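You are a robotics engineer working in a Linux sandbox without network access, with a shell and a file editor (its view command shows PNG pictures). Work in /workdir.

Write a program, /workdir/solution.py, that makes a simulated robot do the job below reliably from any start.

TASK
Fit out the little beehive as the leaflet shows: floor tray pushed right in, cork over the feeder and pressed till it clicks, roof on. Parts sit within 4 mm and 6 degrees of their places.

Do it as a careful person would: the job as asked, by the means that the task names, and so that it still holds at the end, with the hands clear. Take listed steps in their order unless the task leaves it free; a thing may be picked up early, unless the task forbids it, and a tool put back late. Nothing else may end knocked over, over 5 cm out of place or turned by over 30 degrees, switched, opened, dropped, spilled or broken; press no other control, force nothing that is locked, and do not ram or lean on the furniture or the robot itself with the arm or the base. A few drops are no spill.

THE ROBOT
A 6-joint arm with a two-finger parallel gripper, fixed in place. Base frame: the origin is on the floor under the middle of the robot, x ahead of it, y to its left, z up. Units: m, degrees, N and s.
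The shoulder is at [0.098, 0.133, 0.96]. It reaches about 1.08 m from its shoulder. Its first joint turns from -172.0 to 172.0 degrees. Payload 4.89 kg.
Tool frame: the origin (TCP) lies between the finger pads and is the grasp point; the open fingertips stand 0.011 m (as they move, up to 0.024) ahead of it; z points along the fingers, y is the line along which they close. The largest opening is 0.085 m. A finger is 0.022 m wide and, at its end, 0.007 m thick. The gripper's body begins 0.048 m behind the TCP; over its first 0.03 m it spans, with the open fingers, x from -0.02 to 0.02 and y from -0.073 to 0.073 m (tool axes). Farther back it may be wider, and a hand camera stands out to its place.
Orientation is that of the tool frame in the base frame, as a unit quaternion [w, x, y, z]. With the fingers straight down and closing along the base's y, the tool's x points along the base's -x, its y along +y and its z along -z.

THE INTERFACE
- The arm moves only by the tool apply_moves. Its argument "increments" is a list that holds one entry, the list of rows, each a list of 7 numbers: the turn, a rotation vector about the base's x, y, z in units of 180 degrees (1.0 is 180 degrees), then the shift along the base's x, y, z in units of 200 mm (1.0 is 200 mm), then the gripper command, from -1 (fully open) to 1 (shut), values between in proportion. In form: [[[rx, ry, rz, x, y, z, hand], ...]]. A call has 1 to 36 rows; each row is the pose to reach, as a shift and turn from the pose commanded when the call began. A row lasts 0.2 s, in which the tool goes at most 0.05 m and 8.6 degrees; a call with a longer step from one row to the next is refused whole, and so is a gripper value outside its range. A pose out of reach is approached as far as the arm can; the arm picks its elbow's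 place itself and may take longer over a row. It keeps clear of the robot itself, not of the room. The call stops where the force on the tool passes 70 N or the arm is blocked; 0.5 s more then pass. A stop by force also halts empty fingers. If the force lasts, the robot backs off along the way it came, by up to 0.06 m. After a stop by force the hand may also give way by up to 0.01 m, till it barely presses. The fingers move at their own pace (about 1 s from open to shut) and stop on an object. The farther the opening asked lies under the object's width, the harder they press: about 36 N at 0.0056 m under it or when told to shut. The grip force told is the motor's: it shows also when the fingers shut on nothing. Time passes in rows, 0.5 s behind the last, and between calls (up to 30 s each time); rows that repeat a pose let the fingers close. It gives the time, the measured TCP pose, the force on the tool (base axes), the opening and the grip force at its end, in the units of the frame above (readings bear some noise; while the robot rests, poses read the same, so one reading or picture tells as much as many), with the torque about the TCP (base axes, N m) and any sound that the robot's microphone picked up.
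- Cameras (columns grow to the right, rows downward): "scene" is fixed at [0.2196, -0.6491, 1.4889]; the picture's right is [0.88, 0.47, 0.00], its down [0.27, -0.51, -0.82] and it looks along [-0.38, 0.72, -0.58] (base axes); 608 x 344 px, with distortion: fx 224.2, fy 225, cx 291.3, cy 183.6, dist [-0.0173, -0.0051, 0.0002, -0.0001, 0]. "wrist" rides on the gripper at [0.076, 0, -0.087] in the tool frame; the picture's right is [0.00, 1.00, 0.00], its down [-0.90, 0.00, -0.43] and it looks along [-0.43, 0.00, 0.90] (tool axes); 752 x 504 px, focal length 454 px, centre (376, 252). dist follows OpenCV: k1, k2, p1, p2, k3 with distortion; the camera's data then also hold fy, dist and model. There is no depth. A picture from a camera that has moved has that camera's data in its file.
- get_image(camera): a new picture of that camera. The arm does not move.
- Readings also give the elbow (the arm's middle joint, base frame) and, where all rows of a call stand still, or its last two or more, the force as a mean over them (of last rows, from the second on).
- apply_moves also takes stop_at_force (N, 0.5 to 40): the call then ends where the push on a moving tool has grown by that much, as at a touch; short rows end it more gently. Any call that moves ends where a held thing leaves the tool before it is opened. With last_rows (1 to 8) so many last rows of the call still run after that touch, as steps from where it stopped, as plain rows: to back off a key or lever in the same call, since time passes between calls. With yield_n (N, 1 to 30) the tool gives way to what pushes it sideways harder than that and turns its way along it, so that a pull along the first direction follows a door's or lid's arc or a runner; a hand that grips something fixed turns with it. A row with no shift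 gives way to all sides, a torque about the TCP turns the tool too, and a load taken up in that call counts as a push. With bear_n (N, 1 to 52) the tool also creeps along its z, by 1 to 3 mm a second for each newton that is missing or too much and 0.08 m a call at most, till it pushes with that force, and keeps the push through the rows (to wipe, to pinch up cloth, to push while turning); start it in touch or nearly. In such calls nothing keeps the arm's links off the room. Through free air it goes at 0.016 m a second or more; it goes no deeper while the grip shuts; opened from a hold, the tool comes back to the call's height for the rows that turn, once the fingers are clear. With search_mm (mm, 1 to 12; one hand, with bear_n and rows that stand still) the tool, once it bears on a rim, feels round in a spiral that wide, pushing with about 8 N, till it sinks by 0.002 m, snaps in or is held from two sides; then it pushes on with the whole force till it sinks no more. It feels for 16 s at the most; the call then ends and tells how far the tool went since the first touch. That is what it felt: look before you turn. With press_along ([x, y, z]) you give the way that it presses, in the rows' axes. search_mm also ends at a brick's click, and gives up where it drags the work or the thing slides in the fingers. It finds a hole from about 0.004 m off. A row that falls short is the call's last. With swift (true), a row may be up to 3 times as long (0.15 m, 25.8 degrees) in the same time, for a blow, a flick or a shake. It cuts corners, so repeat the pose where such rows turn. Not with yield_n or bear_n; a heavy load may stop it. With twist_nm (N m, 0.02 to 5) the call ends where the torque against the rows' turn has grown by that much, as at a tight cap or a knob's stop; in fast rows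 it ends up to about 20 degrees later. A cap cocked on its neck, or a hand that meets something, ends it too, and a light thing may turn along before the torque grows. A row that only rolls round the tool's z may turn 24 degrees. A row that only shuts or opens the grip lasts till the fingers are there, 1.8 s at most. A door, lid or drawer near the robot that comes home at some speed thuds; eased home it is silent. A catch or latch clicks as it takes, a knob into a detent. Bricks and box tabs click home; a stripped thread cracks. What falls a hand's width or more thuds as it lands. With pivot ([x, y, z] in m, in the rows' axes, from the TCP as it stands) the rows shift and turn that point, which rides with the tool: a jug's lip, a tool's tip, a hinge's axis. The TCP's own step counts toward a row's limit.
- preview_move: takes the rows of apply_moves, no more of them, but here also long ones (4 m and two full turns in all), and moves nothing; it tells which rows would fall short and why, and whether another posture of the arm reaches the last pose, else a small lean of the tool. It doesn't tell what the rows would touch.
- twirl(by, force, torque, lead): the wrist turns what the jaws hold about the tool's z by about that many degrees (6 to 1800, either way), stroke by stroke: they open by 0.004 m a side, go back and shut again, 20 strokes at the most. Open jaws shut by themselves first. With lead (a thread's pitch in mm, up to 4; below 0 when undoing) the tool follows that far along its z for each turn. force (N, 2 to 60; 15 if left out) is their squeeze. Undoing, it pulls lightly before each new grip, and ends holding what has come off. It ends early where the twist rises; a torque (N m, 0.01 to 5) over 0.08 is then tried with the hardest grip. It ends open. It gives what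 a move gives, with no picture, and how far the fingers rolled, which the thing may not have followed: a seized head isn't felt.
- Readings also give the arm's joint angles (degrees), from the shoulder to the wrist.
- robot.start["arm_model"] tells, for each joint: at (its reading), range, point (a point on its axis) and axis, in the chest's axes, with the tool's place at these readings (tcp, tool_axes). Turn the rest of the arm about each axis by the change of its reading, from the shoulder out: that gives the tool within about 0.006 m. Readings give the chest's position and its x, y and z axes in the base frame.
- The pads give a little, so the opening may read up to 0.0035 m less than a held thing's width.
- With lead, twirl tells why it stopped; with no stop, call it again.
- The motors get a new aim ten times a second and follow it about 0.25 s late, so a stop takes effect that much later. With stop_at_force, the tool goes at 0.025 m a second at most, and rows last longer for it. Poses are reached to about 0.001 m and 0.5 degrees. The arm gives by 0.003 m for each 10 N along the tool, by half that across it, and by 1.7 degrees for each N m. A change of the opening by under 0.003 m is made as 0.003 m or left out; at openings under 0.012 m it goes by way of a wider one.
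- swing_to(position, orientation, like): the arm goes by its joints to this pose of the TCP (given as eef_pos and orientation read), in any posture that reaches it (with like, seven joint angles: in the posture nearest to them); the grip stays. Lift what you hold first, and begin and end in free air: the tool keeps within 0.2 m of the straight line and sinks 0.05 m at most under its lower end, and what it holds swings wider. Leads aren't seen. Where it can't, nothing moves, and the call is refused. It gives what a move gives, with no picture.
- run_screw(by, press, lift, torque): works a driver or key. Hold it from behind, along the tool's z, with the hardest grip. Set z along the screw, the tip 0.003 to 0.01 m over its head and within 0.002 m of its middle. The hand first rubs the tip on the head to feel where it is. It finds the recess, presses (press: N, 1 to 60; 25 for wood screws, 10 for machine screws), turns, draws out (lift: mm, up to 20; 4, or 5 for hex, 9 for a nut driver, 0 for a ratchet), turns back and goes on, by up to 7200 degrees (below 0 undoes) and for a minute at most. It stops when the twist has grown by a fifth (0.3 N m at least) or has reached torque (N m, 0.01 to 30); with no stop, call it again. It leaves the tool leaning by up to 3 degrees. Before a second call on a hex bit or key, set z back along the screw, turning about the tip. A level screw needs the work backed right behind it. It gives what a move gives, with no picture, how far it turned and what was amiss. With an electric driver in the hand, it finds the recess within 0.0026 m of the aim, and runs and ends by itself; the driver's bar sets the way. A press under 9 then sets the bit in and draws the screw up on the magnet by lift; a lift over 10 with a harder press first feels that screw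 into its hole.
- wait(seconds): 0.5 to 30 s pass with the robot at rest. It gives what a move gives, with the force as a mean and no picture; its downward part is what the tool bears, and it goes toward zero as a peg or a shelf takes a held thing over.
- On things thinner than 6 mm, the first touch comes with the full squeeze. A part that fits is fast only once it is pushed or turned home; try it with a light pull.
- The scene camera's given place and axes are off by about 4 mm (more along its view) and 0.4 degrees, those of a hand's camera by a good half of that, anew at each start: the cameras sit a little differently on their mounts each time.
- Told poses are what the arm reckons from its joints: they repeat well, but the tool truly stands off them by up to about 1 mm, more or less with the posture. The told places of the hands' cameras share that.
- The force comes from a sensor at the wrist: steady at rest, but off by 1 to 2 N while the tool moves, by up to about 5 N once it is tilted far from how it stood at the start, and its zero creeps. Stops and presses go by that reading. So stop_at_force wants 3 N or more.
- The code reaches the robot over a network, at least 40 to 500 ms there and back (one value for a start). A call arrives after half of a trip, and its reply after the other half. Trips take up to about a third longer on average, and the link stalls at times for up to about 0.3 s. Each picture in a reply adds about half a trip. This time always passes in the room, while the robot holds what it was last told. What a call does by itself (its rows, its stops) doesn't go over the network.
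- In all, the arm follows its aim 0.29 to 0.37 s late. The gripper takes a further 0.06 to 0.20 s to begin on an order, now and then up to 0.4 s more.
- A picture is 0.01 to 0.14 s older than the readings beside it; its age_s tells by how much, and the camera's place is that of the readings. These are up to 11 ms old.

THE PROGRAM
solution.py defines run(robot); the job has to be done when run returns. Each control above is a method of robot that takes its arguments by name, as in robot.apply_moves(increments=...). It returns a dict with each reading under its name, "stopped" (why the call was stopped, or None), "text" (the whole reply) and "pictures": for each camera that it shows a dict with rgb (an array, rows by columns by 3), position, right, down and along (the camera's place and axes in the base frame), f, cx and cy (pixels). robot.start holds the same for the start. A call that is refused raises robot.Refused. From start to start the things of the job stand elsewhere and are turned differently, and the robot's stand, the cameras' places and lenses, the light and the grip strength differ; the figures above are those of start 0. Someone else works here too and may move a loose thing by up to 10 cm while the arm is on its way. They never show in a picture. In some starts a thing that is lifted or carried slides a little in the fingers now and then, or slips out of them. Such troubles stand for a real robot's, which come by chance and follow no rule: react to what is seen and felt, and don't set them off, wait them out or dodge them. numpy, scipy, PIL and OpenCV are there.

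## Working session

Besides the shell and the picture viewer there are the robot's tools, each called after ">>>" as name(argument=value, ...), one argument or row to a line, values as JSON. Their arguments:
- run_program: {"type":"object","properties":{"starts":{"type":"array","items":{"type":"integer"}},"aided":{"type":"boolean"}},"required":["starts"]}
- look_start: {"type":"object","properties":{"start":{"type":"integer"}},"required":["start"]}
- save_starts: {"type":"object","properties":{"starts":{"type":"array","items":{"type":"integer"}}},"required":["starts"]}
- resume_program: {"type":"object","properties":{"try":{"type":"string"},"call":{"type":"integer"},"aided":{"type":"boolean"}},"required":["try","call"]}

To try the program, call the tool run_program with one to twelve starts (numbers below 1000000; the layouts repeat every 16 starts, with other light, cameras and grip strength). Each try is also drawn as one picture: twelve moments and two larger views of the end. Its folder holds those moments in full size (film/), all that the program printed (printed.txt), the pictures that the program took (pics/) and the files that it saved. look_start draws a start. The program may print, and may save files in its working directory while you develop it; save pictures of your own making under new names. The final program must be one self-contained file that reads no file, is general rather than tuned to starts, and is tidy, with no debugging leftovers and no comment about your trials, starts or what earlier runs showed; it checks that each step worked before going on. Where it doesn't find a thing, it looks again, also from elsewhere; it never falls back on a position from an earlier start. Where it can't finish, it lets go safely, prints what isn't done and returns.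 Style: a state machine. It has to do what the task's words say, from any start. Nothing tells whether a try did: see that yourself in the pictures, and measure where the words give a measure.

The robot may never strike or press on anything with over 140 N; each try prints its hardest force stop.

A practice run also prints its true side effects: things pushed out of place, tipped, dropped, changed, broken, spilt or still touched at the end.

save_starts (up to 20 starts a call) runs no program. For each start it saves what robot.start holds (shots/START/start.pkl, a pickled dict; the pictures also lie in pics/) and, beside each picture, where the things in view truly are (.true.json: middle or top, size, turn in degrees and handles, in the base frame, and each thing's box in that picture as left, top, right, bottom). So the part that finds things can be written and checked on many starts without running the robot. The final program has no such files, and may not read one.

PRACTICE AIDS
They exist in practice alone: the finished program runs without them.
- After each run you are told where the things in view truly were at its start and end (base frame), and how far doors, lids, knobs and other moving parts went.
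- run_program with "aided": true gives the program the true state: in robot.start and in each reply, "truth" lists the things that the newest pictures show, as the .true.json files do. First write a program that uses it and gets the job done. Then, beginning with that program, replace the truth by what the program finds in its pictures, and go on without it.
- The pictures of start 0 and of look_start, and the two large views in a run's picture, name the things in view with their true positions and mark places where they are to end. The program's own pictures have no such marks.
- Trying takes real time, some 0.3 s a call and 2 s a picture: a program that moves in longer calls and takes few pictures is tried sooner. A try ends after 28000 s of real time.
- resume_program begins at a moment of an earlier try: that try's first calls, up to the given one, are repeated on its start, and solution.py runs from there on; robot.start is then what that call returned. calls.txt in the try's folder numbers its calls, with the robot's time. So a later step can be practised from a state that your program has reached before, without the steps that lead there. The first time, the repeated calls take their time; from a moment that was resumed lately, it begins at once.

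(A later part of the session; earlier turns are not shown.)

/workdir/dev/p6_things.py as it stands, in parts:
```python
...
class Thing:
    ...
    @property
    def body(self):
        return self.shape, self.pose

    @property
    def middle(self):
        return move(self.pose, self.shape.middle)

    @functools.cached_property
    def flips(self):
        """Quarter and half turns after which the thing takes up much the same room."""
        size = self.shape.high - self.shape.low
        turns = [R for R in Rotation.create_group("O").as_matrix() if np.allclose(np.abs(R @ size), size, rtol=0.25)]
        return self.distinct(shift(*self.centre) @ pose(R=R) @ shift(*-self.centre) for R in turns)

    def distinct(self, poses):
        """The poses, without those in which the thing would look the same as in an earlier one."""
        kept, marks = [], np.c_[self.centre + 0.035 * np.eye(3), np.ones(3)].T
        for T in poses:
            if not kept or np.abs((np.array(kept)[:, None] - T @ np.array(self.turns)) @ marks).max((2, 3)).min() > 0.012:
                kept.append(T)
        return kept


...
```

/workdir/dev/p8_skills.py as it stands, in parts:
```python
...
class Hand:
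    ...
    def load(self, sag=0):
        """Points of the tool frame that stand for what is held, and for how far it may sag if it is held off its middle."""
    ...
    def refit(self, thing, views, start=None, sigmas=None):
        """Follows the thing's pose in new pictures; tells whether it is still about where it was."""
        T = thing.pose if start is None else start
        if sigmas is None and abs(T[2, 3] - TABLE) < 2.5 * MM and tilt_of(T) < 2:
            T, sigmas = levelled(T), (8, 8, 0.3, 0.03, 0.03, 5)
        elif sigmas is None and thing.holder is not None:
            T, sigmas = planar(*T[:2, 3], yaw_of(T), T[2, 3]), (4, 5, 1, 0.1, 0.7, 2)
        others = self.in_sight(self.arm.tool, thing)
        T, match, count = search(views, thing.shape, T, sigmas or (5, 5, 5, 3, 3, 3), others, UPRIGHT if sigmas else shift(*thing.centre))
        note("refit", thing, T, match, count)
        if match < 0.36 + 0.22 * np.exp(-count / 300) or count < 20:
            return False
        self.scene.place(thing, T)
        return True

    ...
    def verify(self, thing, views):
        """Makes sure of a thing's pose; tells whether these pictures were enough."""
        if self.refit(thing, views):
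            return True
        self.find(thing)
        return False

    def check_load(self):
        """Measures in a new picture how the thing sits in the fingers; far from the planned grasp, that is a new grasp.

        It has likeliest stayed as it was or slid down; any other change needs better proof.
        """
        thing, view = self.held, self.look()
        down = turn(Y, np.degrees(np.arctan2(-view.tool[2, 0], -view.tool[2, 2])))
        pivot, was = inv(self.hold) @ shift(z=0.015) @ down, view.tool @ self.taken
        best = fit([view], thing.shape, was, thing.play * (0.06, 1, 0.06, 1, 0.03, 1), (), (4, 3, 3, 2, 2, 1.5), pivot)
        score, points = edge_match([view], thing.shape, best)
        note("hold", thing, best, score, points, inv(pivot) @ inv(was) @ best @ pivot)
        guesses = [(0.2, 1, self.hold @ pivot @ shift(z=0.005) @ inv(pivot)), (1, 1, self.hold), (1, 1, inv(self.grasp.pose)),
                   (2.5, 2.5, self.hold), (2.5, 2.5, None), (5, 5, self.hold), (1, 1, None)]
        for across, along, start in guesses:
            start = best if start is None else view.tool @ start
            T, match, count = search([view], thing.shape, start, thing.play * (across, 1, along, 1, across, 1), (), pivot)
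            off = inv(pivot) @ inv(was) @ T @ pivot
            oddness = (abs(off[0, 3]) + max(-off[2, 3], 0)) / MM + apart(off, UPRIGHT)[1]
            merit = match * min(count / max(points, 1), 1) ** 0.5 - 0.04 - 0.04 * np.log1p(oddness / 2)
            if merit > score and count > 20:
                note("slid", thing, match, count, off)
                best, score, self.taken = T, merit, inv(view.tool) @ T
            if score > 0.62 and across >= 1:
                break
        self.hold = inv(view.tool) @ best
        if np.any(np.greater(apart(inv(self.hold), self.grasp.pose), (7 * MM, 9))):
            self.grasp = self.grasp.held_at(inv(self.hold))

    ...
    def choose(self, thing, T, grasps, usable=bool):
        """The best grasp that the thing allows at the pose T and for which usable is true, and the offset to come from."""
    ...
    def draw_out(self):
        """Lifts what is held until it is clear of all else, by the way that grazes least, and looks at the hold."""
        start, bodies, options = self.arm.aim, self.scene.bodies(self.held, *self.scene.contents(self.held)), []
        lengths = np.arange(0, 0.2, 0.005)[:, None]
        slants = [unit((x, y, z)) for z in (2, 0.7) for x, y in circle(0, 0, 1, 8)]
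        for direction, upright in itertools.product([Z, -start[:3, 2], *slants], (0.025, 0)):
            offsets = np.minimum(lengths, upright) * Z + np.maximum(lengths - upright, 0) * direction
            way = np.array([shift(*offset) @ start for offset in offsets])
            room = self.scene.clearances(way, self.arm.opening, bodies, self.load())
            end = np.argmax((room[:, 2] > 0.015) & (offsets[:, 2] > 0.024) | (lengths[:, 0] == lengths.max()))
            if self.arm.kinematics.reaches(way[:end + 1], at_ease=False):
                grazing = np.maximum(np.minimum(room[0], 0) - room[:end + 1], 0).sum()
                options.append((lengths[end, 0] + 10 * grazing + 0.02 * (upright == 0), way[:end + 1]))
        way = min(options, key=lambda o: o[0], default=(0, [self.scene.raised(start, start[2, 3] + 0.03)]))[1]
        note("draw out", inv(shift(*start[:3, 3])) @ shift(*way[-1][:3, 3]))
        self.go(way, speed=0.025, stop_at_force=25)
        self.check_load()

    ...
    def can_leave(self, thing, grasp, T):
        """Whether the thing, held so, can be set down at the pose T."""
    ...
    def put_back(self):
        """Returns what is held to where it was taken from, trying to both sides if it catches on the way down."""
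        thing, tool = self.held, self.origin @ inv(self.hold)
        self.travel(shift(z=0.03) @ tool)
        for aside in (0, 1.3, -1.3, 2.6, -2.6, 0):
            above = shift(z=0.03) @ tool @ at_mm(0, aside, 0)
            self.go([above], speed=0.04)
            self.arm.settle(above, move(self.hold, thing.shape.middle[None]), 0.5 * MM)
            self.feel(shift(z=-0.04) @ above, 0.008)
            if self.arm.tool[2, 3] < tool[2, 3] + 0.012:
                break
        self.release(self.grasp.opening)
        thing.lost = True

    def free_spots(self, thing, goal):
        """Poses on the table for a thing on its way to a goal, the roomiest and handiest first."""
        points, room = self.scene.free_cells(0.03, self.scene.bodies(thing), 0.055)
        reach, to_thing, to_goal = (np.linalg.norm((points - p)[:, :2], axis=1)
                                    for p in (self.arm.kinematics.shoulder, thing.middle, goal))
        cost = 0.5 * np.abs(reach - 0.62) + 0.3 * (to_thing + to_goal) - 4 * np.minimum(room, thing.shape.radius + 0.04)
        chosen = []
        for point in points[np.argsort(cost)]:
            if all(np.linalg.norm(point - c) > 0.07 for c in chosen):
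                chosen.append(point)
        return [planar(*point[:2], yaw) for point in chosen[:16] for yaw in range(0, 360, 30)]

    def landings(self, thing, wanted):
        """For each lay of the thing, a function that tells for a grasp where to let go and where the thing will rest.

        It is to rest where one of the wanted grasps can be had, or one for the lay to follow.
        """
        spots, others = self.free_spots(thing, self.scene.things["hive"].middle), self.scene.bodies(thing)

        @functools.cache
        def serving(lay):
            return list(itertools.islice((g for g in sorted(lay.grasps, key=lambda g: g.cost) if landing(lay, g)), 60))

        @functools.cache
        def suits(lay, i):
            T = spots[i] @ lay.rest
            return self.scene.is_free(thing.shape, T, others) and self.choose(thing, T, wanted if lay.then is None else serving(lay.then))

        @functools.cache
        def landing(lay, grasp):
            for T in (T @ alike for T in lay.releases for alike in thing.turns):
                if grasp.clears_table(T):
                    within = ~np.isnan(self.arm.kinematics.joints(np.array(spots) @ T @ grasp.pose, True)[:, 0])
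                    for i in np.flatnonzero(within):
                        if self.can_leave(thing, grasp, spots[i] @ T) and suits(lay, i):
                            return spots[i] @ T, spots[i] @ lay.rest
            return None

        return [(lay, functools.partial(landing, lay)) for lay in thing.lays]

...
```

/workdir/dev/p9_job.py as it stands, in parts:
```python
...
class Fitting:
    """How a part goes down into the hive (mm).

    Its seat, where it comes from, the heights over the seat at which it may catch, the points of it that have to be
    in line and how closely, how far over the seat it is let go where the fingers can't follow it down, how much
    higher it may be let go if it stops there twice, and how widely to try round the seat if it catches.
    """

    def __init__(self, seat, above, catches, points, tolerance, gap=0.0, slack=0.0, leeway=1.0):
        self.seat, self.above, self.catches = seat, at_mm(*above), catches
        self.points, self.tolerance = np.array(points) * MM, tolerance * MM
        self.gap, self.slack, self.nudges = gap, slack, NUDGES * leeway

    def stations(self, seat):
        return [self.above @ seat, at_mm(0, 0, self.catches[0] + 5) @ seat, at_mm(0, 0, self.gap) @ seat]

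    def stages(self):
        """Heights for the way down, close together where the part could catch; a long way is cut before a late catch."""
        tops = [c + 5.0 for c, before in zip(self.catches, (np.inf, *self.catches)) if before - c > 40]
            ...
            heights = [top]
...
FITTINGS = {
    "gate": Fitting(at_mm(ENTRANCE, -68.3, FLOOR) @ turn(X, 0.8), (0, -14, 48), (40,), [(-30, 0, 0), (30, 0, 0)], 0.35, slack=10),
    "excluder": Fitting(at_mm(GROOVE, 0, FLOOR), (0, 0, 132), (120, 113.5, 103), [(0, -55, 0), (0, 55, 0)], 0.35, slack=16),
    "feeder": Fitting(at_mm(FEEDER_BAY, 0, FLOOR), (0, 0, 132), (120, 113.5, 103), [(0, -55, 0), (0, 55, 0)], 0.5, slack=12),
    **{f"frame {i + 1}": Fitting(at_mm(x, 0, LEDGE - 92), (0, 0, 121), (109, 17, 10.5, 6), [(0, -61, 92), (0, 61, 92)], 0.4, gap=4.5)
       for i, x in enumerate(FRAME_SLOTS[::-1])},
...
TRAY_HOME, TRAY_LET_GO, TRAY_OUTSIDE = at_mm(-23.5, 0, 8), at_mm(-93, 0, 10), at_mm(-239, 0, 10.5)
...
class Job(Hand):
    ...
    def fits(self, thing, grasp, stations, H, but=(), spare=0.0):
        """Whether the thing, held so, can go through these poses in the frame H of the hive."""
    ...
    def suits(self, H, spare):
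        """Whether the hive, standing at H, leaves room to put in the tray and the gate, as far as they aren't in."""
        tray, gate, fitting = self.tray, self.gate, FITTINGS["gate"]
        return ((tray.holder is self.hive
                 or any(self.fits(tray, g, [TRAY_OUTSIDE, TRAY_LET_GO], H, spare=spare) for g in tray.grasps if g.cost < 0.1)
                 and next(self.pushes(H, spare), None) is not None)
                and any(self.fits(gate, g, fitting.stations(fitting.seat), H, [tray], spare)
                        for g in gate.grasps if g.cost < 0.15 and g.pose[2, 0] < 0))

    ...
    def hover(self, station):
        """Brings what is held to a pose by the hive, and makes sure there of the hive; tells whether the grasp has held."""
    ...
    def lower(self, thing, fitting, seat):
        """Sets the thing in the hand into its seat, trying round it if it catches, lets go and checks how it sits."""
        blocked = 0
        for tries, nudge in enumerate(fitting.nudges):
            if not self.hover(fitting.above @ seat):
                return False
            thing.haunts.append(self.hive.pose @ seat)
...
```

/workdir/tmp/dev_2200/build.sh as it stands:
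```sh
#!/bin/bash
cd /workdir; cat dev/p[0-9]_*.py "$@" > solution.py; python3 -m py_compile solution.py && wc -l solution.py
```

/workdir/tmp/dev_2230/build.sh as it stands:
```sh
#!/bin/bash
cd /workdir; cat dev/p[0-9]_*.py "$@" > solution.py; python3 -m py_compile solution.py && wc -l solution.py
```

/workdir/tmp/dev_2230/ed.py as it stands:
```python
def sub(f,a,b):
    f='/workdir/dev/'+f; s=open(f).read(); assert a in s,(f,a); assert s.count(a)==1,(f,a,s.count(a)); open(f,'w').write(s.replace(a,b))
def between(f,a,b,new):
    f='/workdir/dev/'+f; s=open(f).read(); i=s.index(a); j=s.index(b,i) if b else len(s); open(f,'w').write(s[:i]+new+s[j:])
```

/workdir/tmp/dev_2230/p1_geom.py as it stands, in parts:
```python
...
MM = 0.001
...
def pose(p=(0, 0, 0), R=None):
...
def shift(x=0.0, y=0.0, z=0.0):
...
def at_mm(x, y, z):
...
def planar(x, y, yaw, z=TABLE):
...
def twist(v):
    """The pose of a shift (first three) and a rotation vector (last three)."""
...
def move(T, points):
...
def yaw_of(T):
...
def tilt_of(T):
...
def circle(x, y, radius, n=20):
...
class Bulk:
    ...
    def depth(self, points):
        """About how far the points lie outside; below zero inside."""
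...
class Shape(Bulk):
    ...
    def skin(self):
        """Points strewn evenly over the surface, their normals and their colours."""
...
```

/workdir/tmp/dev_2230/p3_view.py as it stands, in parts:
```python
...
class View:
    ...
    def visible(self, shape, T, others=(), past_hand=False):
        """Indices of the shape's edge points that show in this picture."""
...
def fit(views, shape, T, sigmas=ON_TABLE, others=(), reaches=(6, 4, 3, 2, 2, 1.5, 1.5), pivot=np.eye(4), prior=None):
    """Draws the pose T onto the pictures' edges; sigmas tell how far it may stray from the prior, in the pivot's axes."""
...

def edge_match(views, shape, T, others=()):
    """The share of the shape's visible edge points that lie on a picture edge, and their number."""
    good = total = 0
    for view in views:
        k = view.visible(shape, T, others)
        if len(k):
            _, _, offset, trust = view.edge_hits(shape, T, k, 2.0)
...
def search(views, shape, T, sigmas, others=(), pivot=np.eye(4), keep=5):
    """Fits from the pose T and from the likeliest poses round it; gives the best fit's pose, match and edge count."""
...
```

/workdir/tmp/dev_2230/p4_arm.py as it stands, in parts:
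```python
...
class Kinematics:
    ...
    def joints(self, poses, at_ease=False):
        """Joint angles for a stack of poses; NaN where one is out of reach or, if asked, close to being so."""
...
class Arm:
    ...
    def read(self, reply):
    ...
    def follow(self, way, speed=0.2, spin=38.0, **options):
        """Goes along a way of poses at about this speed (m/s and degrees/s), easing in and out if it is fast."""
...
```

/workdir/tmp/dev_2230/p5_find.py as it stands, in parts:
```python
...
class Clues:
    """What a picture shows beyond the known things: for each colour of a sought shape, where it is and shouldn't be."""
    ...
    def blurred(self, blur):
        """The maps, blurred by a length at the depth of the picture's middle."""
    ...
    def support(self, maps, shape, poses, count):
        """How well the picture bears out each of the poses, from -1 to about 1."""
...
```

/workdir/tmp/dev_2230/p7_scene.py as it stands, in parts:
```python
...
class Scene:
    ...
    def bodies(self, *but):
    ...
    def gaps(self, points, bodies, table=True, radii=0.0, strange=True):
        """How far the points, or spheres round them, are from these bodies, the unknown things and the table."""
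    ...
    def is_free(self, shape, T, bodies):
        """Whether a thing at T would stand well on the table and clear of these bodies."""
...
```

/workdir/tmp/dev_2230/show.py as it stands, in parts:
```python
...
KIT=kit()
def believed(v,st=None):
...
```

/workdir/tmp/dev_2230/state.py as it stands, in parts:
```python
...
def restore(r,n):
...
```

```bash
cd /workdir; cat dev/drops.py; cat tmp/fe.py; cat dev/drop2.py; cat tmp/opt.py; cat dev/tools.py
```

```text
exec(open('/workdir/dev/state.py').read())
import re
def drops(pat='023_*'):
    D=[]
    for r in sorted(glob.glob('/workdir/runs/'+pat)):
        r=r.split('/')[-1]
        for l in open(f'/workdir/runs/{r}/log.txt'):
            m=re.search(r'DROP (\S+) (\d+) (\d+)',l)
            if m and int(m[3])>int(m[2]): D.append((r,m[1].replace('_',' '),int(m[2]),int(m[3])))
    return D
exec(open('/workdir/dev/show.py').read().split("if __name__")[0])
import re
NAME={'frame':'comb frame','feede':'feeder','gate':'entrance gate','crown':'crown board','cork':'cork','roof':'hive roof','floor':'floor tray','exclu':'queen excluder','hive':'hive body'}
for f in sorted(glob.glob('/workdir/runs/'+sys.argv[1]+'/log.txt')):
    run=f.split('/')[-2]; last=None
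    for l in open(f):
        m=re.match(r'#\d+ v(\d+) t\d+ anyhow (.*?) ([\d.-]+) \[(.*?)\|(.*?)\] ([\d.]+) (\d+) (\S+)',l)
        if m: last=m
        m2=re.match(r'#\d+ v(\d+) t\d+ found (.*?) \[(.*?)\|(.*?)\]',l)
        if m2:
            n=int(m2[1]); th=KIT[m2[2]]; T=twist(np.r_[np.array(m2[3].split(),float)*MM,np.radians(np.array(m2[4].split(),float))]); mid=move(T,th.shape.middle)
            ts=[t for k in range(n-2,n+1) for t in load(run,k).truth if t['name']==NAME[m2[2][:5]]]
            t=min(ts,key=lambda t:np.linalg.norm(t['centre']-mid)) if ts else None
            print(run[4:],n,m2[2],'score',last and last[3],'match',last and last[6],'err %.1f'%(np.linalg.norm(t['centre']-mid)*1000) if t else None,'tilt',round(tilt_of(T)),t and t.get('tilt'),'z',round((mid[2]-TABLE)*1000))

DROPS={'feeder','frame 1','frame 2','frame 3','frame 4'}; SKIP=()
_follow=Arm.follow; _armed=[None]; _rng=[None]
def _fl(self,way,speed=0.2,**o):
    J=_J
    if J.held is not None and J.held.name==_armed[0] and speed==0.14 and len(way)>12:
        _armed[0]=None; k=max(2,int(len(way)*_rng[0].uniform(0.1,1))); _follow(self,way[:k],speed,**o)
        self.open_to(min(J.grasp.width+0.014,WIDEST)); self.run([self.aim]*3); self.open_to(0.0)
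        note('DROP',J.held.name.replace(' ','_'),_n[0],_n[0]+4,self.tool@J.hold); return None
    return _follow(self,way,speed,**o)
Arm.follow=_fl
def run(robot):
    job=Job(robot); _rng[0]=np.random.default_rng(int(abs(robot.start['eef_pos'][0])*1e7)%100000+SEED); res=[]
    for task,enter in STATES.items():
        if any(s in task for s in SKIP): continue
        _armed[0]=next((n for n in DROPS if task.startswith(f'put the {n} ')),None); troubled=done=False; armed=_armed[0]
        for tries in range(4):
            note('STATE',task)
            try:
                if troubled: job.resume()
                done,troubled=enter(job),False
            except (Trouble,robot.Refused) as e:
                note('TROUBLE',e); last=str(e)[:60]; job.recover(); troubled=True
            if done: break
        if armed or not done: res.append(f'{armed or task}:{tries if done else "FAIL "+(last if troubled else "")}')
        note('RESULT',task,done,tries)
        if armed and not done: job.things[armed].given_up=1
        if job.held: job.recover()
    job.leave_off(); print(*res,sep='; ')
SEED=0
SKIP=('tray','gate','excluder','crown','cork','roof','check')
_res=Job.resume
def _r2(self):
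    for t in self.things.values():
        if t.lost and getattr(t,'given_up',0): t.lost=False
    _res(self)
Job.resume=_r2
# development helpers (not part of the solution)
import pickle,glob,json,sys,os
from PIL import Image
def ld(f): return pickle.load(open(f,'rb'))
def grid(ims,n):
    h=max(i.shape[0] for i in ims);w=max(i.shape[1] for i in ims)
    ims=[np.pad(i,((0,h-i.shape[0]),(0,w-i.shape[1]),(0,0))) for i in ims]
    ims=list(ims)+[ims[0]*0]*((-len(ims))%n)
    return np.vstack([np.hstack(ims[i:i+n]) for i in range(0,len(ims),n)])
def sv(a,f='tmp/o.png'): Image.fromarray(np.ascontiguousarray(a)).save('/workdir/'+f)
np.set_printoptions(precision=4,suppress=True,linewidth=160)
def rect(view,T,xr,yr,res=0.25,tick=5):
    """picture rectified on the xy plane of T (mm ranges), with ticks"""
    xs=np.arange(xr[0],xr[1],res);ys=np.arange(yr[1],yr[0],-res)
    P=np.stack(np.broadcast_arrays(xs[None,:],ys[:,None],0.),-1)*MM
    uv=view.project(move(T,P.reshape(-1,3)))[0].reshape(len(ys),len(xs),2).astype(np.float32)
    im=cv2.remap(view.rgb,uv[...,0],uv[...,1],cv2.INTER_CUBIC)
    for x in range(int(np.ceil(xr[0]/tick))*tick,int(xr[1]),tick):
        c=int(round((x-xr[0])/res)); big=x%(2*tick)==0
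        for y in range(int(np.ceil(yr[0]/tick))*tick,int(yr[1]),tick):
            r=int(round((yr[1]-y)/res))
            if r<im.shape[0] and c<im.shape[1]: im[r,c]=(255,0,255)
        cv2.line(im,(c,0),(c,8 if big else 4),(255,0,255),1)
        if big: cv2.putText(im,str(x),(c-10,20),0,0.35,(255,0,255),1)
    for y in range(int(np.ceil(yr[0]/tick))*tick,int(yr[1]),tick):
        r=int(round((yr[1]-y)/res)); big=y%(2*tick)==0
        cv2.line(im,(0,r),(8 if big else 4,r),(255,0,255),1)
        if big: cv2.putText(im,str(y),(10,r+4),0,0.35,(255,0,255),1)
    return im
def draw(view,items,scale=1,crop=False,others=()):
    im=cv2.resize(view.rgb,None,fx=scale,fy=scale,interpolation=cv2.INTER_CUBIC); U=[]
    for sh,T in items:
        k=view.visible(sh,T,others)
        if not len(k): continue
        uv,n,off,ok=view.edge_hits(sh,T,k,2.5); U.append(uv)
        for p,o,g in zip(uv,off,ok):
            q=(p+0.5)*scale-0.5
            cv2.circle(im,(int(q[0]*16),int(q[1]*16)),16,(0,255,0) if g>0.5 and abs(o)<0.8 else (255,0,255),-1,cv2.LINE_AA,4)
    if crop and U:
        U=np.vstack(U)*scale; a=np.maximum(U.min(0)-15,0).astype(int); b=(U.max(0)+15).astype(int); im=im[a[1]:b[1],a[0]:b[0]]
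    return im
```

```bash
cd /workdir; cat > dev/rp.py <<'E'
# rp.py RUN FROM TO: short replies
import re,sys
txt=open(f'/workdir/runs/{sys.argv[1]}/replies.txt').read()
for m in re.finditer(r'^(\d+) time: .*?(?=^\d+ time|\Z)',txt,re.S|re.M):
    if int(sys.argv[2])<=int(m[1])<=int(sys.argv[3]):
        g=lambda k:(re.search('^'+k+r'[^:]*: (.*)',m[0],re.M) or [0,''])[1]
        print(m[1],g('eef_pos'),g('force'),g('opening'),g('stopped')[:40],g('heard')[:30])
E
python3 dev/rp.py 029_start8 141 144;python3 dev/rp.py 029_start8 199 216
```

```text
142 [0.7095, -0.1289, 0.8665] [-0.1, -0.3, 1.2] 0.02  
143 [0.7092, -0.1281, 0.8663] [-1.5, 2.2, 1.5] 0.0039  
144 [0.709, -0.1104, 0.9019] [-0.3, 0.1, 0.0] 0.0039  
199 [0.5707, 0.2461, 1.0331] [0.0, -0.2, 0.2] 0.0039  
200 [0.7091, -0.1283, 0.902] [0.1, 0.0, 0.4] 0.0039  
201 [0.7092, -0.1283, 0.9021] [0.3, -0.1, 0.5] 0.0039  
202 [0.7094, -0.1287, 0.8924] [-0.1, -0.1, 0.7] 0.0039 the force on the tool changed by as much 
203 [0.7087, -0.1271, 0.9019] [0.3, 0.0, 0.0] 0.0039  
204 [0.7086, -0.1278, 0.8925] [-0.5, -0.5, 1.0] 0.0039 the force on the tool changed by as much 
205 [0.7098, -0.1297, 0.9019] [-0.3, -0.2, 0.1] 0.0039  
206 [0.7102, -0.1297, 0.8926] [-0.2, -0.3, 0.5] 0.0039 the force on the tool changed by as much 
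207 [0.7077, -0.1265, 0.9021] [0.1, -0.4, -0.1] 0.0039  
208 [0.7075, -0.1271, 0.8926] [0.4, -0.2, 1.7] 0.0039 the force on the tool changed by as much 
209 [0.7106, -0.1302, 0.9017] [-0.3, -0.5, -0.8] 0.0039  
210 [0.7106, -0.1309, 0.8923] [-0.4, -0.4, 1.4] 0.0039 the force on the tool changed by as much 
211 [0.7086, -0.1285, 0.9022] [-0.1, -0.4, -0.5] 0.0039  
212 [0.7094, -0.1287, 0.9021] [-0.5, -0.1, 0.1] 0.0039  
213 [0.71, -0.1288, 0.8927] [0.1, -0.4, 1.7] 0.0039 the force on the tool changed by as much 
214 [0.71, -0.1288, 0.8927] [0.2, -0.7, 0.8] 0.02  
215 [0.7113, -0.1238, 0.9822] [-0.5, 0.3, -0.3] 0.02  
216 [0.6314, -0.1761, 1.0795] [0.4, -0.5, 0.7] 0.02  
```

```bash
cd /workdir; cat > tmp/e.py <<'E'
exec(open('/workdir/dev/ed.py').read())
sub('p8_skills.py',"for aside in (0, 1.3, -1.3, 2.6, -2.6, 0):","for aside in (0, 1.6, -1.6, 3.2, -3.2, 4.8, -4.8, 6.4, -6.4, 0):")
sub('p8_skills.py',"merit = match * min(count / max(points, 1), 1) ** 0.5 - 0.04","merit = match * min(count / max(points, 1), 1) ** 0.8 - 0.04")
sub('p8_skills.py',"options.append((lengths[end, 0] + 10 * grazing + 0.02 * (upright == 0), way[:end + 1]))",
  "options.append((lengths[end, 0] + 10 * grazing + 0.02 * (upright == 0) + 0.05 * (direction[2] < 0.99), way[:end + 1]))")
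sub('p8_skills.py','''        """Makes sure of a thing's pose; tells whether these pictures were enough."""
''','''        """Makes sure of a thing's pose; tells whether these pictures were enough."""
        if thing.holder is not None:
            self.refit(thing.holder, views)
''')
sub('p8_skills.py',"T, sigmas = planar(*T[:2, 3], yaw_of(T), T[2, 3]), (4, 5, 1, 0.1, 0.7, 2)","T, sigmas = planar(*T[:2, 3], yaw_of(T), T[2, 3]), (3, 5, 1, 0.1, 2, 2)")
sub('p9_job.py','''    higher it may be let go if it stops there twice, and how widely to try round the seat if it catches.
    """

    def __init__(self, seat, above, catches, points, tolerance, gap=0.0, slack=0.0, leeway=1.0):
        self.seat, self.above, self.catches = seat, at_mm(*above), catches
''','''    higher it may be let go if it stops there twice, how widely to try round the seat if it catches, and how far
    toward the camera it is first held so that it shows against a plain ground.
    """

    def __init__(self, seat, above, catches, points, tolerance, gap=0.0, slack=0.0, leeway=1.0, aside=0.0):
        self.seat, self.above, self.catches, self.aside = seat, at_mm(*above), catches, aside * MM
''')
sub('p9_job.py',"0.35, slack=16),","0.35,\n                        slack=16, aside=45),")
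sub('p9_job.py','''        blocked = 0
        for tries, nudge in enumerate(fitting.nudges):
            if not self.hover(fitting.above @ seat):
''','''        blocked, aside = 0, shift(*(fitting.aside * (seat @ self.grasp.pose)[:2, 0]))
        for tries, nudge in enumerate(fitting.nudges):
            if not self.hover(aside @ fitting.above @ seat):
''')
# near spots for poor grasps
sub('p8_skills.py','''        return [planar(*point[:2], yaw) for point in chosen[:16] for yaw in range(0, 360, 30)]
''','''        near = [thing.middle[:2] + offset for radius in (0.04, 0.08) for offset in circle(0, 0, radius, 8)]
        return [planar(*point[:2], yaw) for point in chosen[:16] + near for yaw in range(0, 360, 30)]
''')
sub('p8_skills.py','''        It is to rest where one of the wanted grasps can be had, or one for the lay to follow.
        """
        spots, others = self.free_spots(thing, self.scene.things["hive"].middle), self.scene.bodies(thing)
''','''        It is to rest where one of the wanted grasps can be had, or one for the lay to follow; a poor grasp takes it
        no farther than need be.
        """
        spots, others = np.array(self.free_spots(thing, self.scene.things["hive"].middle)), self.scene.bodies(thing)
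        nearest = np.argsort(np.linalg.norm(spots[:, :2, 3] - thing.middle[:2], axis=1), kind="stable")
''')
sub('p8_skills.py','''                    within = ~np.isnan(self.arm.kinematics.joints(np.array(spots) @ T @ grasp.pose, True)[:, 0])
                    for i in np.flatnonzero(within):
                        if self.can_leave(thing, grasp, spots[i] @ T) and suits(lay, i):
''','''                    within = ~np.isnan(self.arm.kinematics.joints(spots @ T @ grasp.pose, True)[:, 0])
                    for i in nearest if grasp.cost > 0.6 else range(len(spots)):
                        if within[i] and free(lay, i) and self.can_leave(thing, grasp, spots[i] @ T) and suits(lay, i):
''')
sub('p8_skills.py','''        @functools.cache
        def suits(lay, i):
            T = spots[i] @ lay.rest
            return self.scene.is_free(thing.shape, T, others) and self.choose(thing, T, wanted if lay.then is None else serving(lay.then))
''','''        @functools.cache
        def free(lay, i):
            return self.scene.is_free(thing.shape, spots[i] @ lay.rest, others)

        @functools.cache
        def suits(lay, i):
            return self.choose(thing, spots[i] @ lay.rest, wanted if lay.then is None else serving(lay.then))
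''')
# make room again only if nothing fits
sub('p9_job.py','''        tray, gate, fitting = self.tray, self.gate, FITTINGS["gate"]
''','''        tray, gate, fitting, ease = self.tray, self.gate, FITTINGS["gate"], 0.15 if spare else 0.4
''')
sub('p9_job.py',"for g in tray.grasps if g.cost < 0.1)","for g in tray.grasps if g.cost < ease)")
sub('p9_job.py',"for g in gate.grasps if g.cost < 0.15 and g.pose[2, 0] < 0))","for g in gate.grasps if g.cost < ease and g.pose[2, 0] < 0))")
E
python3 tmp/e.py; dev/build.sh dev/dbg.py
cat > tmp/g3.py <<'E'
exec(open('/workdir/dev/state.py').read())
for run in ('029_start9','027_start3','022_start0','029_start8','022_start5'):
    n=[int(l.split()[1][1:]) for l in open(f'/workdir/runs/{run}/log.txt') if 'STATE put the gate' in l][0]+1
    J=restore(run,n); g=J.gate; J.tray.holder=J.hive; J.tray.seat=TRAY_HOME; f=FITTINGS['gate']; t0=time.time()
    wanted=[x for x in sorted(g.grasps,key=lambda x:x.cost) if J.fits(g,x,f.stations(f.seat),J.hive.pose)]
    for k,(lay,landing) in enumerate(J.landings(g,wanted)):
        c=J.choose(g,g.pose,lay.grasps,landing)
        if c: print(run,k,'cost %.2f'%c[0].cost,g.middle,landing(c[0])[1][:3,3],'%.1fs'%(time.time()-t0)); break
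E
python3 tmp/g3.py
```

```text
2288 solution.py
029_start9 1 cost 2.00 [ 1.0491 -0.2795  0.7433] [0.43   0.222  0.7428] 4.1s
027_start3 1 cost 2.00 [ 0.9903 -0.3308  0.738 ] [ 1.0515 -0.2835  0.7428] 3.4s
022_start0 1 cost 0.67 [1.038  0.0574 0.7452] [0.599  0.1671 0.7428] 4.2s
029_start8 1 cost 1.00 [ 0.8202 -0.231   0.7521] [ 0.812  -0.28    0.7428] 4.0s
022_start5 1 cost 1.00 [ 0.9652 -0.2212  0.7545] [ 0.956  -0.2824  0.7428] 3.8s
```

```bash
cd /workdir; sed -i 's/for radius in (0.04, 0.08) for offset in circle(0, 0, radius, 8)\]/for radius in (0.05, 0.1, 0.16) for offset in circle(0, 0, radius, 10)]/' dev/p8_skills.py; python3 tmp/g3.py; dev/build.sh dev/dbg.py
```

```text
029_start9 1 cost 2.00 [ 1.0491 -0.2795  0.7433] [ 0.8562 -0.2986  0.7428] 4.1s
027_start3 1 cost 2.00 [ 0.9903 -0.3308  0.738 ] [ 1.0438 -0.3783  0.7428] 3.4s
022_start0 1 cost 0.67 [1.038  0.0574 0.7452] [0.599  0.1671 0.7428] 4.7s
029_start8 1 cost 1.00 [ 0.8202 -0.231   0.7521] [ 0.8027 -0.2975  0.7428] 3.9s
022_start5 1 cost 1.00 [ 0.9652 -0.2212  0.7545] [ 0.9688 -0.3017  0.7428] 4.0s
2288 solution.py
```

```bash
cd /workdir; cat > tmp/e.py <<'E'
exec(open('/workdir/dev/ed.py').read())
sub('p8_skills.py','''        nearest = np.argsort(np.linalg.norm(spots[:, :2, 3] - thing.middle[:2], axis=1), kind="stable")
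''','''        way, reach = (np.linalg.norm(spots[:, :2, 3] - p[:2], axis=1) for p in (thing.middle, self.arm.kinematics.shoulder))
        nearest = np.argsort(way + 2 * np.maximum(reach - 0.88, 0), kind="stable")
''')
E
python3 tmp/e.py; python3 tmp/g3.py
cat > tmp/f5.py <<'E'
# candidates (flips) at every 'found' event, with their features
import sys; A=sys.argv[1:]; sys.argv=['x']
exec(open('/workdir/dev/state.py').read())
import re
from multiprocessing import Pool
cv2.setNumThreads(1)
NAME={'frame':'comb frame','feede':'feeder','gate':'entrance gate','crown':'crown board','cork':'cork','roof':'hive roof','floor':'floor tray','exclu':'queen excluder'}
ev=[]
for f in sorted(glob.glob('/workdir/runs/02[4-9]*/log.txt')):
    for l in open(f):
        m=re.match(r'#\d+ v(\d+) t\d+ found (.*?) \[(.*?)\|(.*?)\]',l)
        if m and m[2][:5] in('frame','feede','gate'): ev.append((f.split('/')[-2],int(m[1]),m[2],twist(np.r_[np.array(m[3].split(),float)*MM,np.radians(np.array(m[4].split(),float))])))
def one(e):
    run,n,name,T=e; J=restore(run,n); th=J.things[name]; views=[load(run,k) for k in range(n-6,n+1)]; S=J.scene; sh=th.shape
    others=S.bodies(th); centre=shift(*th.centre); clues=[Clues(v,sh,others,S.table,S.hue) for v in views]; maps=[c.blurred(sh.radius*0.025/3) for c in clues]
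    ts=[t for v in views for t in v.truth if t['name']==NAME[name[:5]]]; mid=move(T,sh.middle); t=min(ts,key=lambda t:np.linalg.norm(t['centre']-mid)) if ts else None
    out=[]
    for F in th.distinct(T@f for f in th.flips):
        F=fit(views,sh,F,(6,6,6,8,8,8),others,(10,8,6,4,3,3,2,2,1.5),centre); F,match,count=search(views,sh,F,(3,)*6,others,centre,4)
        afloat=S.gaps(move(F,np.vstack([sh.skin[0],sh.points])),others,strange=False).min()
        sup=sum(c.support(m,sh,F[None],800)[0] for c,m in zip(clues,maps))/4
        out.append(dict(T=F,match=match,count=count,afloat=afloat,sup=sup,err=np.linalg.norm(move(F,sh.middle)-t['centre'])*1000 if t else -1,tilt=tilt_of(F),ttilt=t.get('tilt') if t else -1))
    return run,n,name,out
if __name__=='__main__':
    R=Pool(2).map(one,ev,1); pickle.dump(R,open('/workdir/tmp/flips.pkl','wb')); print(len(R))
E
OMP_NUM_THREADS=1 timeout 560 python3 tmp/f5.py
```

```text
029_start9 1 cost 2.00 [ 1.0491 -0.2795  0.7433] [ 0.8562 -0.2986  0.7428] 3.8s
027_start3 1 cost 2.00 [ 0.9903 -0.3308  0.738 ] [ 0.9784 -0.3308  0.7428] 3.4s
022_start0 1 cost 0.67 [1.038  0.0574 0.7452] [0.599  0.1671 0.7428] 4.4s
029_start8 1 cost 1.00 [ 0.8202 -0.231   0.7521] [ 0.8027 -0.2975  0.7428] 3.9s
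022_start5 1 cost 1.00 [ 0.9652 -0.2212  0.7545] [ 0.9688 -0.3017  0.7428] 3.8s
68
```

```bash
cd /workdir; cat > tmp/f6.py <<'E'
import pickle,numpy as np
R=pickle.load(open('/workdir/tmp/flips.pkl','rb'))
old=lambda c:c['match']*c['count']/(c['count']+40)+c['sup']/2
for run,n,name,out in R:
    cm=max(c['count'] for c in out)
    new=lambda c:(c['match']-0.1)*c['count']/cm+c['sup']/2-np.clip(-c['afloat']/0.03-0.12,0,0.3)
    a=max(range(len(out)),key=lambda i:old(out[i])); b=max(range(len(out)),key=lambda i:new(out[i]))
    ok=lambda c:c['err']<4 and min(abs(c['tilt']-c['ttilt']),99)<5
    f=lambda c:'(m%.2f n%d s%.2f a%.0f e%.0f t%.0f)'%(c['match'],c['count'],c['sup'],c['afloat']*1000,c['err'],c['tilt'])
    if a!=b or not ok(out[b]): print(run[:3],run[9:],n,name,'tt',out[0]['ttilt'],'old',a,f(out[a]),'new',b,f(out[b]),'OK' if ok(out[b]) else 'BAD', [f(c) for c in out if ok(c) and not ok(out[b])][:1])
E
python3 tmp/f6.py
```

```text
025 48 36 feeder tt 90 old 1 (m0.58 n1007 s1.12 a-0 e1 t90) new 0 (m0.56 n1097 s1.14 a-0 e1 t90) OK []
025 49 55 frame 2 tt 81 old 0 (m0.47 n2003 s0.91 a-3 e2 t100) new 0 (m0.47 n2003 s0.91 a-3 e2 t100) BAD ['(m0.48 n2066 s0.84 a1 e2 t81)']
025 51 22 feeder tt 0 old 1 (m0.53 n972 s0.80 a-3 e2 t90) new 3 (m0.61 n1721 s0.62 a0 e1 t0) OK []
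025 51 41 feeder tt 0 old 0 (m0.45 n1293 s1.32 a-5 e2 t91) new 3 (m0.62 n1869 s0.96 a0 e1 t0) OK []
025 51 53 feeder tt 0 old 2 (m0.46 n1286 s1.34 a-6 e3 t90) new 1 (m0.66 n1869 s0.95 a0 e0 t0) OK []
025 51 69 frame 1 tt 82 old 1 (m0.42 n1736 s0.65 a-3 e1 t8) new 1 (m0.42 n1736 s0.65 a-3 e1 t8) BAD ['(m0.42 n1767 s0.62 a1 e1 t82)']
025 55 25 feeder tt 0 old 1 (m0.47 n1283 s1.10 a-2 e3 t89) new 3 (m0.60 n1840 s0.79 a-0 e1 t0) OK []
025 55 38 feeder tt 0 old 2 (m0.42 n1332 s1.33 a-7 e3 t89) new 1 (m0.61 n1855 s0.90 a-0 e1 t0) OK []
025 55 53 frame 1 tt 90 old 0 (m0.43 n1554 s1.21 a-4 e3 t91) new 1 (m0.43 n1625 s1.19 a-2 e2 t92) OK []
027 7 47 gate tt 90 old 2 (m0.46 n1014 s2.11 a-21 e22 t90) new 3 (m0.45 n1237 s2.10 a1 e2 t90) OK []
028 9 45 gate tt 90 old 2 (m0.66 n1022 s2.14 a-22 e22 t90) new 3 (m0.65 n1253 s2.14 a-0 e1 t90) OK []
029 7 84 frame 4 tt 7 old 1 (m0.45 n1349 s0.29 a0 e5 t2) new 1 (m0.45 n1349 s0.29 a0 e5 t2) BAD []
029 9 28 gate tt 110 old 3 (m0.58 n829 s1.69 a-11 e21 t111) new 2 (m0.60 n1033 s1.58 a1 e1 t111) OK []
```

```bash
cd /workdir; cat > tmp/e.py <<'E'
exec(open('/workdir/dev/ed.py').read())
sub('p3_view.py','''def edge_match(views, shape, T, others=()):
    """The share of the shape's visible edge points that lie on a picture edge, and their number."""
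    good = total = 0
    for view in views:
        k = view.visible(shape, T, others)
''','''def edge_match(views, shape, T, others=(), among=None):
    """The share of the shape's visible edge points, or of some among them, that lie on a picture edge, and their number."""
    good = total = 0
    for view in views:
        k = view.visible(shape, T, others)
        k = k if among is None else k[among[k]]
''')
sub('p6_things.py','''    def distinct(self, poses):''','''    @functools.cached_property
    def telltales(self):
        """Which edge points tell the flips apart, by standing out where one of them has nothing."""
        return np.max([self.shape.depth(move(flip, self.shape.points)) for flip in self.flips], 0) > 6 * MM

    def distinct(self, poses):''')
E
python3 tmp/e.py; cat > tmp/f7.py <<'E'
import sys; sys.argv=['x']
exec(open('/workdir/dev/show.py').read().split("if __name__")[0])
print({k:(int(t.telltales.sum()),len(t.telltales),len(t.flips)) for k,t in KIT.items() if t.grasps})
R=ld('/workdir/tmp/flips.pkl')
for run,n,name,out in R:
    views=[load(run,k) for k in range(n-6,n+1)]; others=[b for k,b in believed(views[-1]).items() if k!=name]
    for c in out: c['tm'],c['tn']=edge_match(views,KIT[name].shape,c['T'],others,KIT[name].telltales)
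pickle.dump(R,open('/workdir/tmp/flips.pkl','wb'))
E
python3 tmp/f7.py; sed -i "s|new=lambda c:(c\['match'\]-0.1)\*c\['count'\]/cm+c\['sup'\]/2|new=lambda c:(c['match']-0.1)*c['count']/cm+0.5*(c['tm']-0.2)*c['tn']/(c['tn']+30)+c['sup']/3|; s|f=lambda c:'(m%.2f n%d s%.2f a%.0f e%.0f t%.0f)'%(|f=lambda c:'(tm%.2f %d m%.2f n%d s%.2f a%.0f e%.0f t%.0f)'%(c['tm'],c['tn'],|" tmp/f6.py; python3 tmp/f6.py | grep frame
```

```text
{'hive': (885, 998, 8), 'roof': (292, 492, 2), 'crown board': (48, 471, 4), 'floor tray': (374, 374, 4), 'feeder': (0, 364, 4), 'gate': (86, 320, 8), 'cork': (0, 192, 2), 'excluder': (58, 620, 4), 'frame 1': (60, 566, 4), 'frame 2': (60, 566, 4), 'frame 3': (60, 566, 4), 'frame 4': (60, 566, 4)}
025 49 55 frame 2 tt 81 old 0 (tm0.17 177 m0.47 n2003 s0.91 a-3 e2 t100) new 1 (tm0.44 249 m0.48 n2066 s0.84 a1 e2 t81) OK []
025 51 69 frame 1 tt 82 old 1 (tm0.07 258 m0.42 n1736 s0.65 a-3 e1 t8) new 2 (tm0.47 223 m0.42 n1767 s0.62 a1 e1 t82) OK []
025 55 53 frame 1 tt 90 old 0 (tm0.02 113 m0.43 n1554 s1.21 a-4 e3 t91) new 1 (tm0.45 200 m0.43 n1625 s1.19 a-2 e2 t92) OK []
025 55 85 frame 3 tt 90 old 0 (tm0.13 253 m0.40 n2102 s0.78 a-1 e2 t91) new 1 (tm0.45 252 m0.39 n2131 s0.73 a2 e3 t91) OK []
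025 57 39 frame 1 tt 90 old 0 (tm0.01 193 m0.42 n1730 s1.21 a-0 e1 t91) new 1 (tm0.56 162 m0.42 n1656 s1.19 a-1 e2 t92) OK []
029 7 84 frame 4 tt 7 old 1 (tm0.46 226 m0.45 n1349 s0.29 a0 e5 t2) new 1 (tm0.46 226 m0.45 n1349 s0.29 a0 e5 t2) BAD []
```

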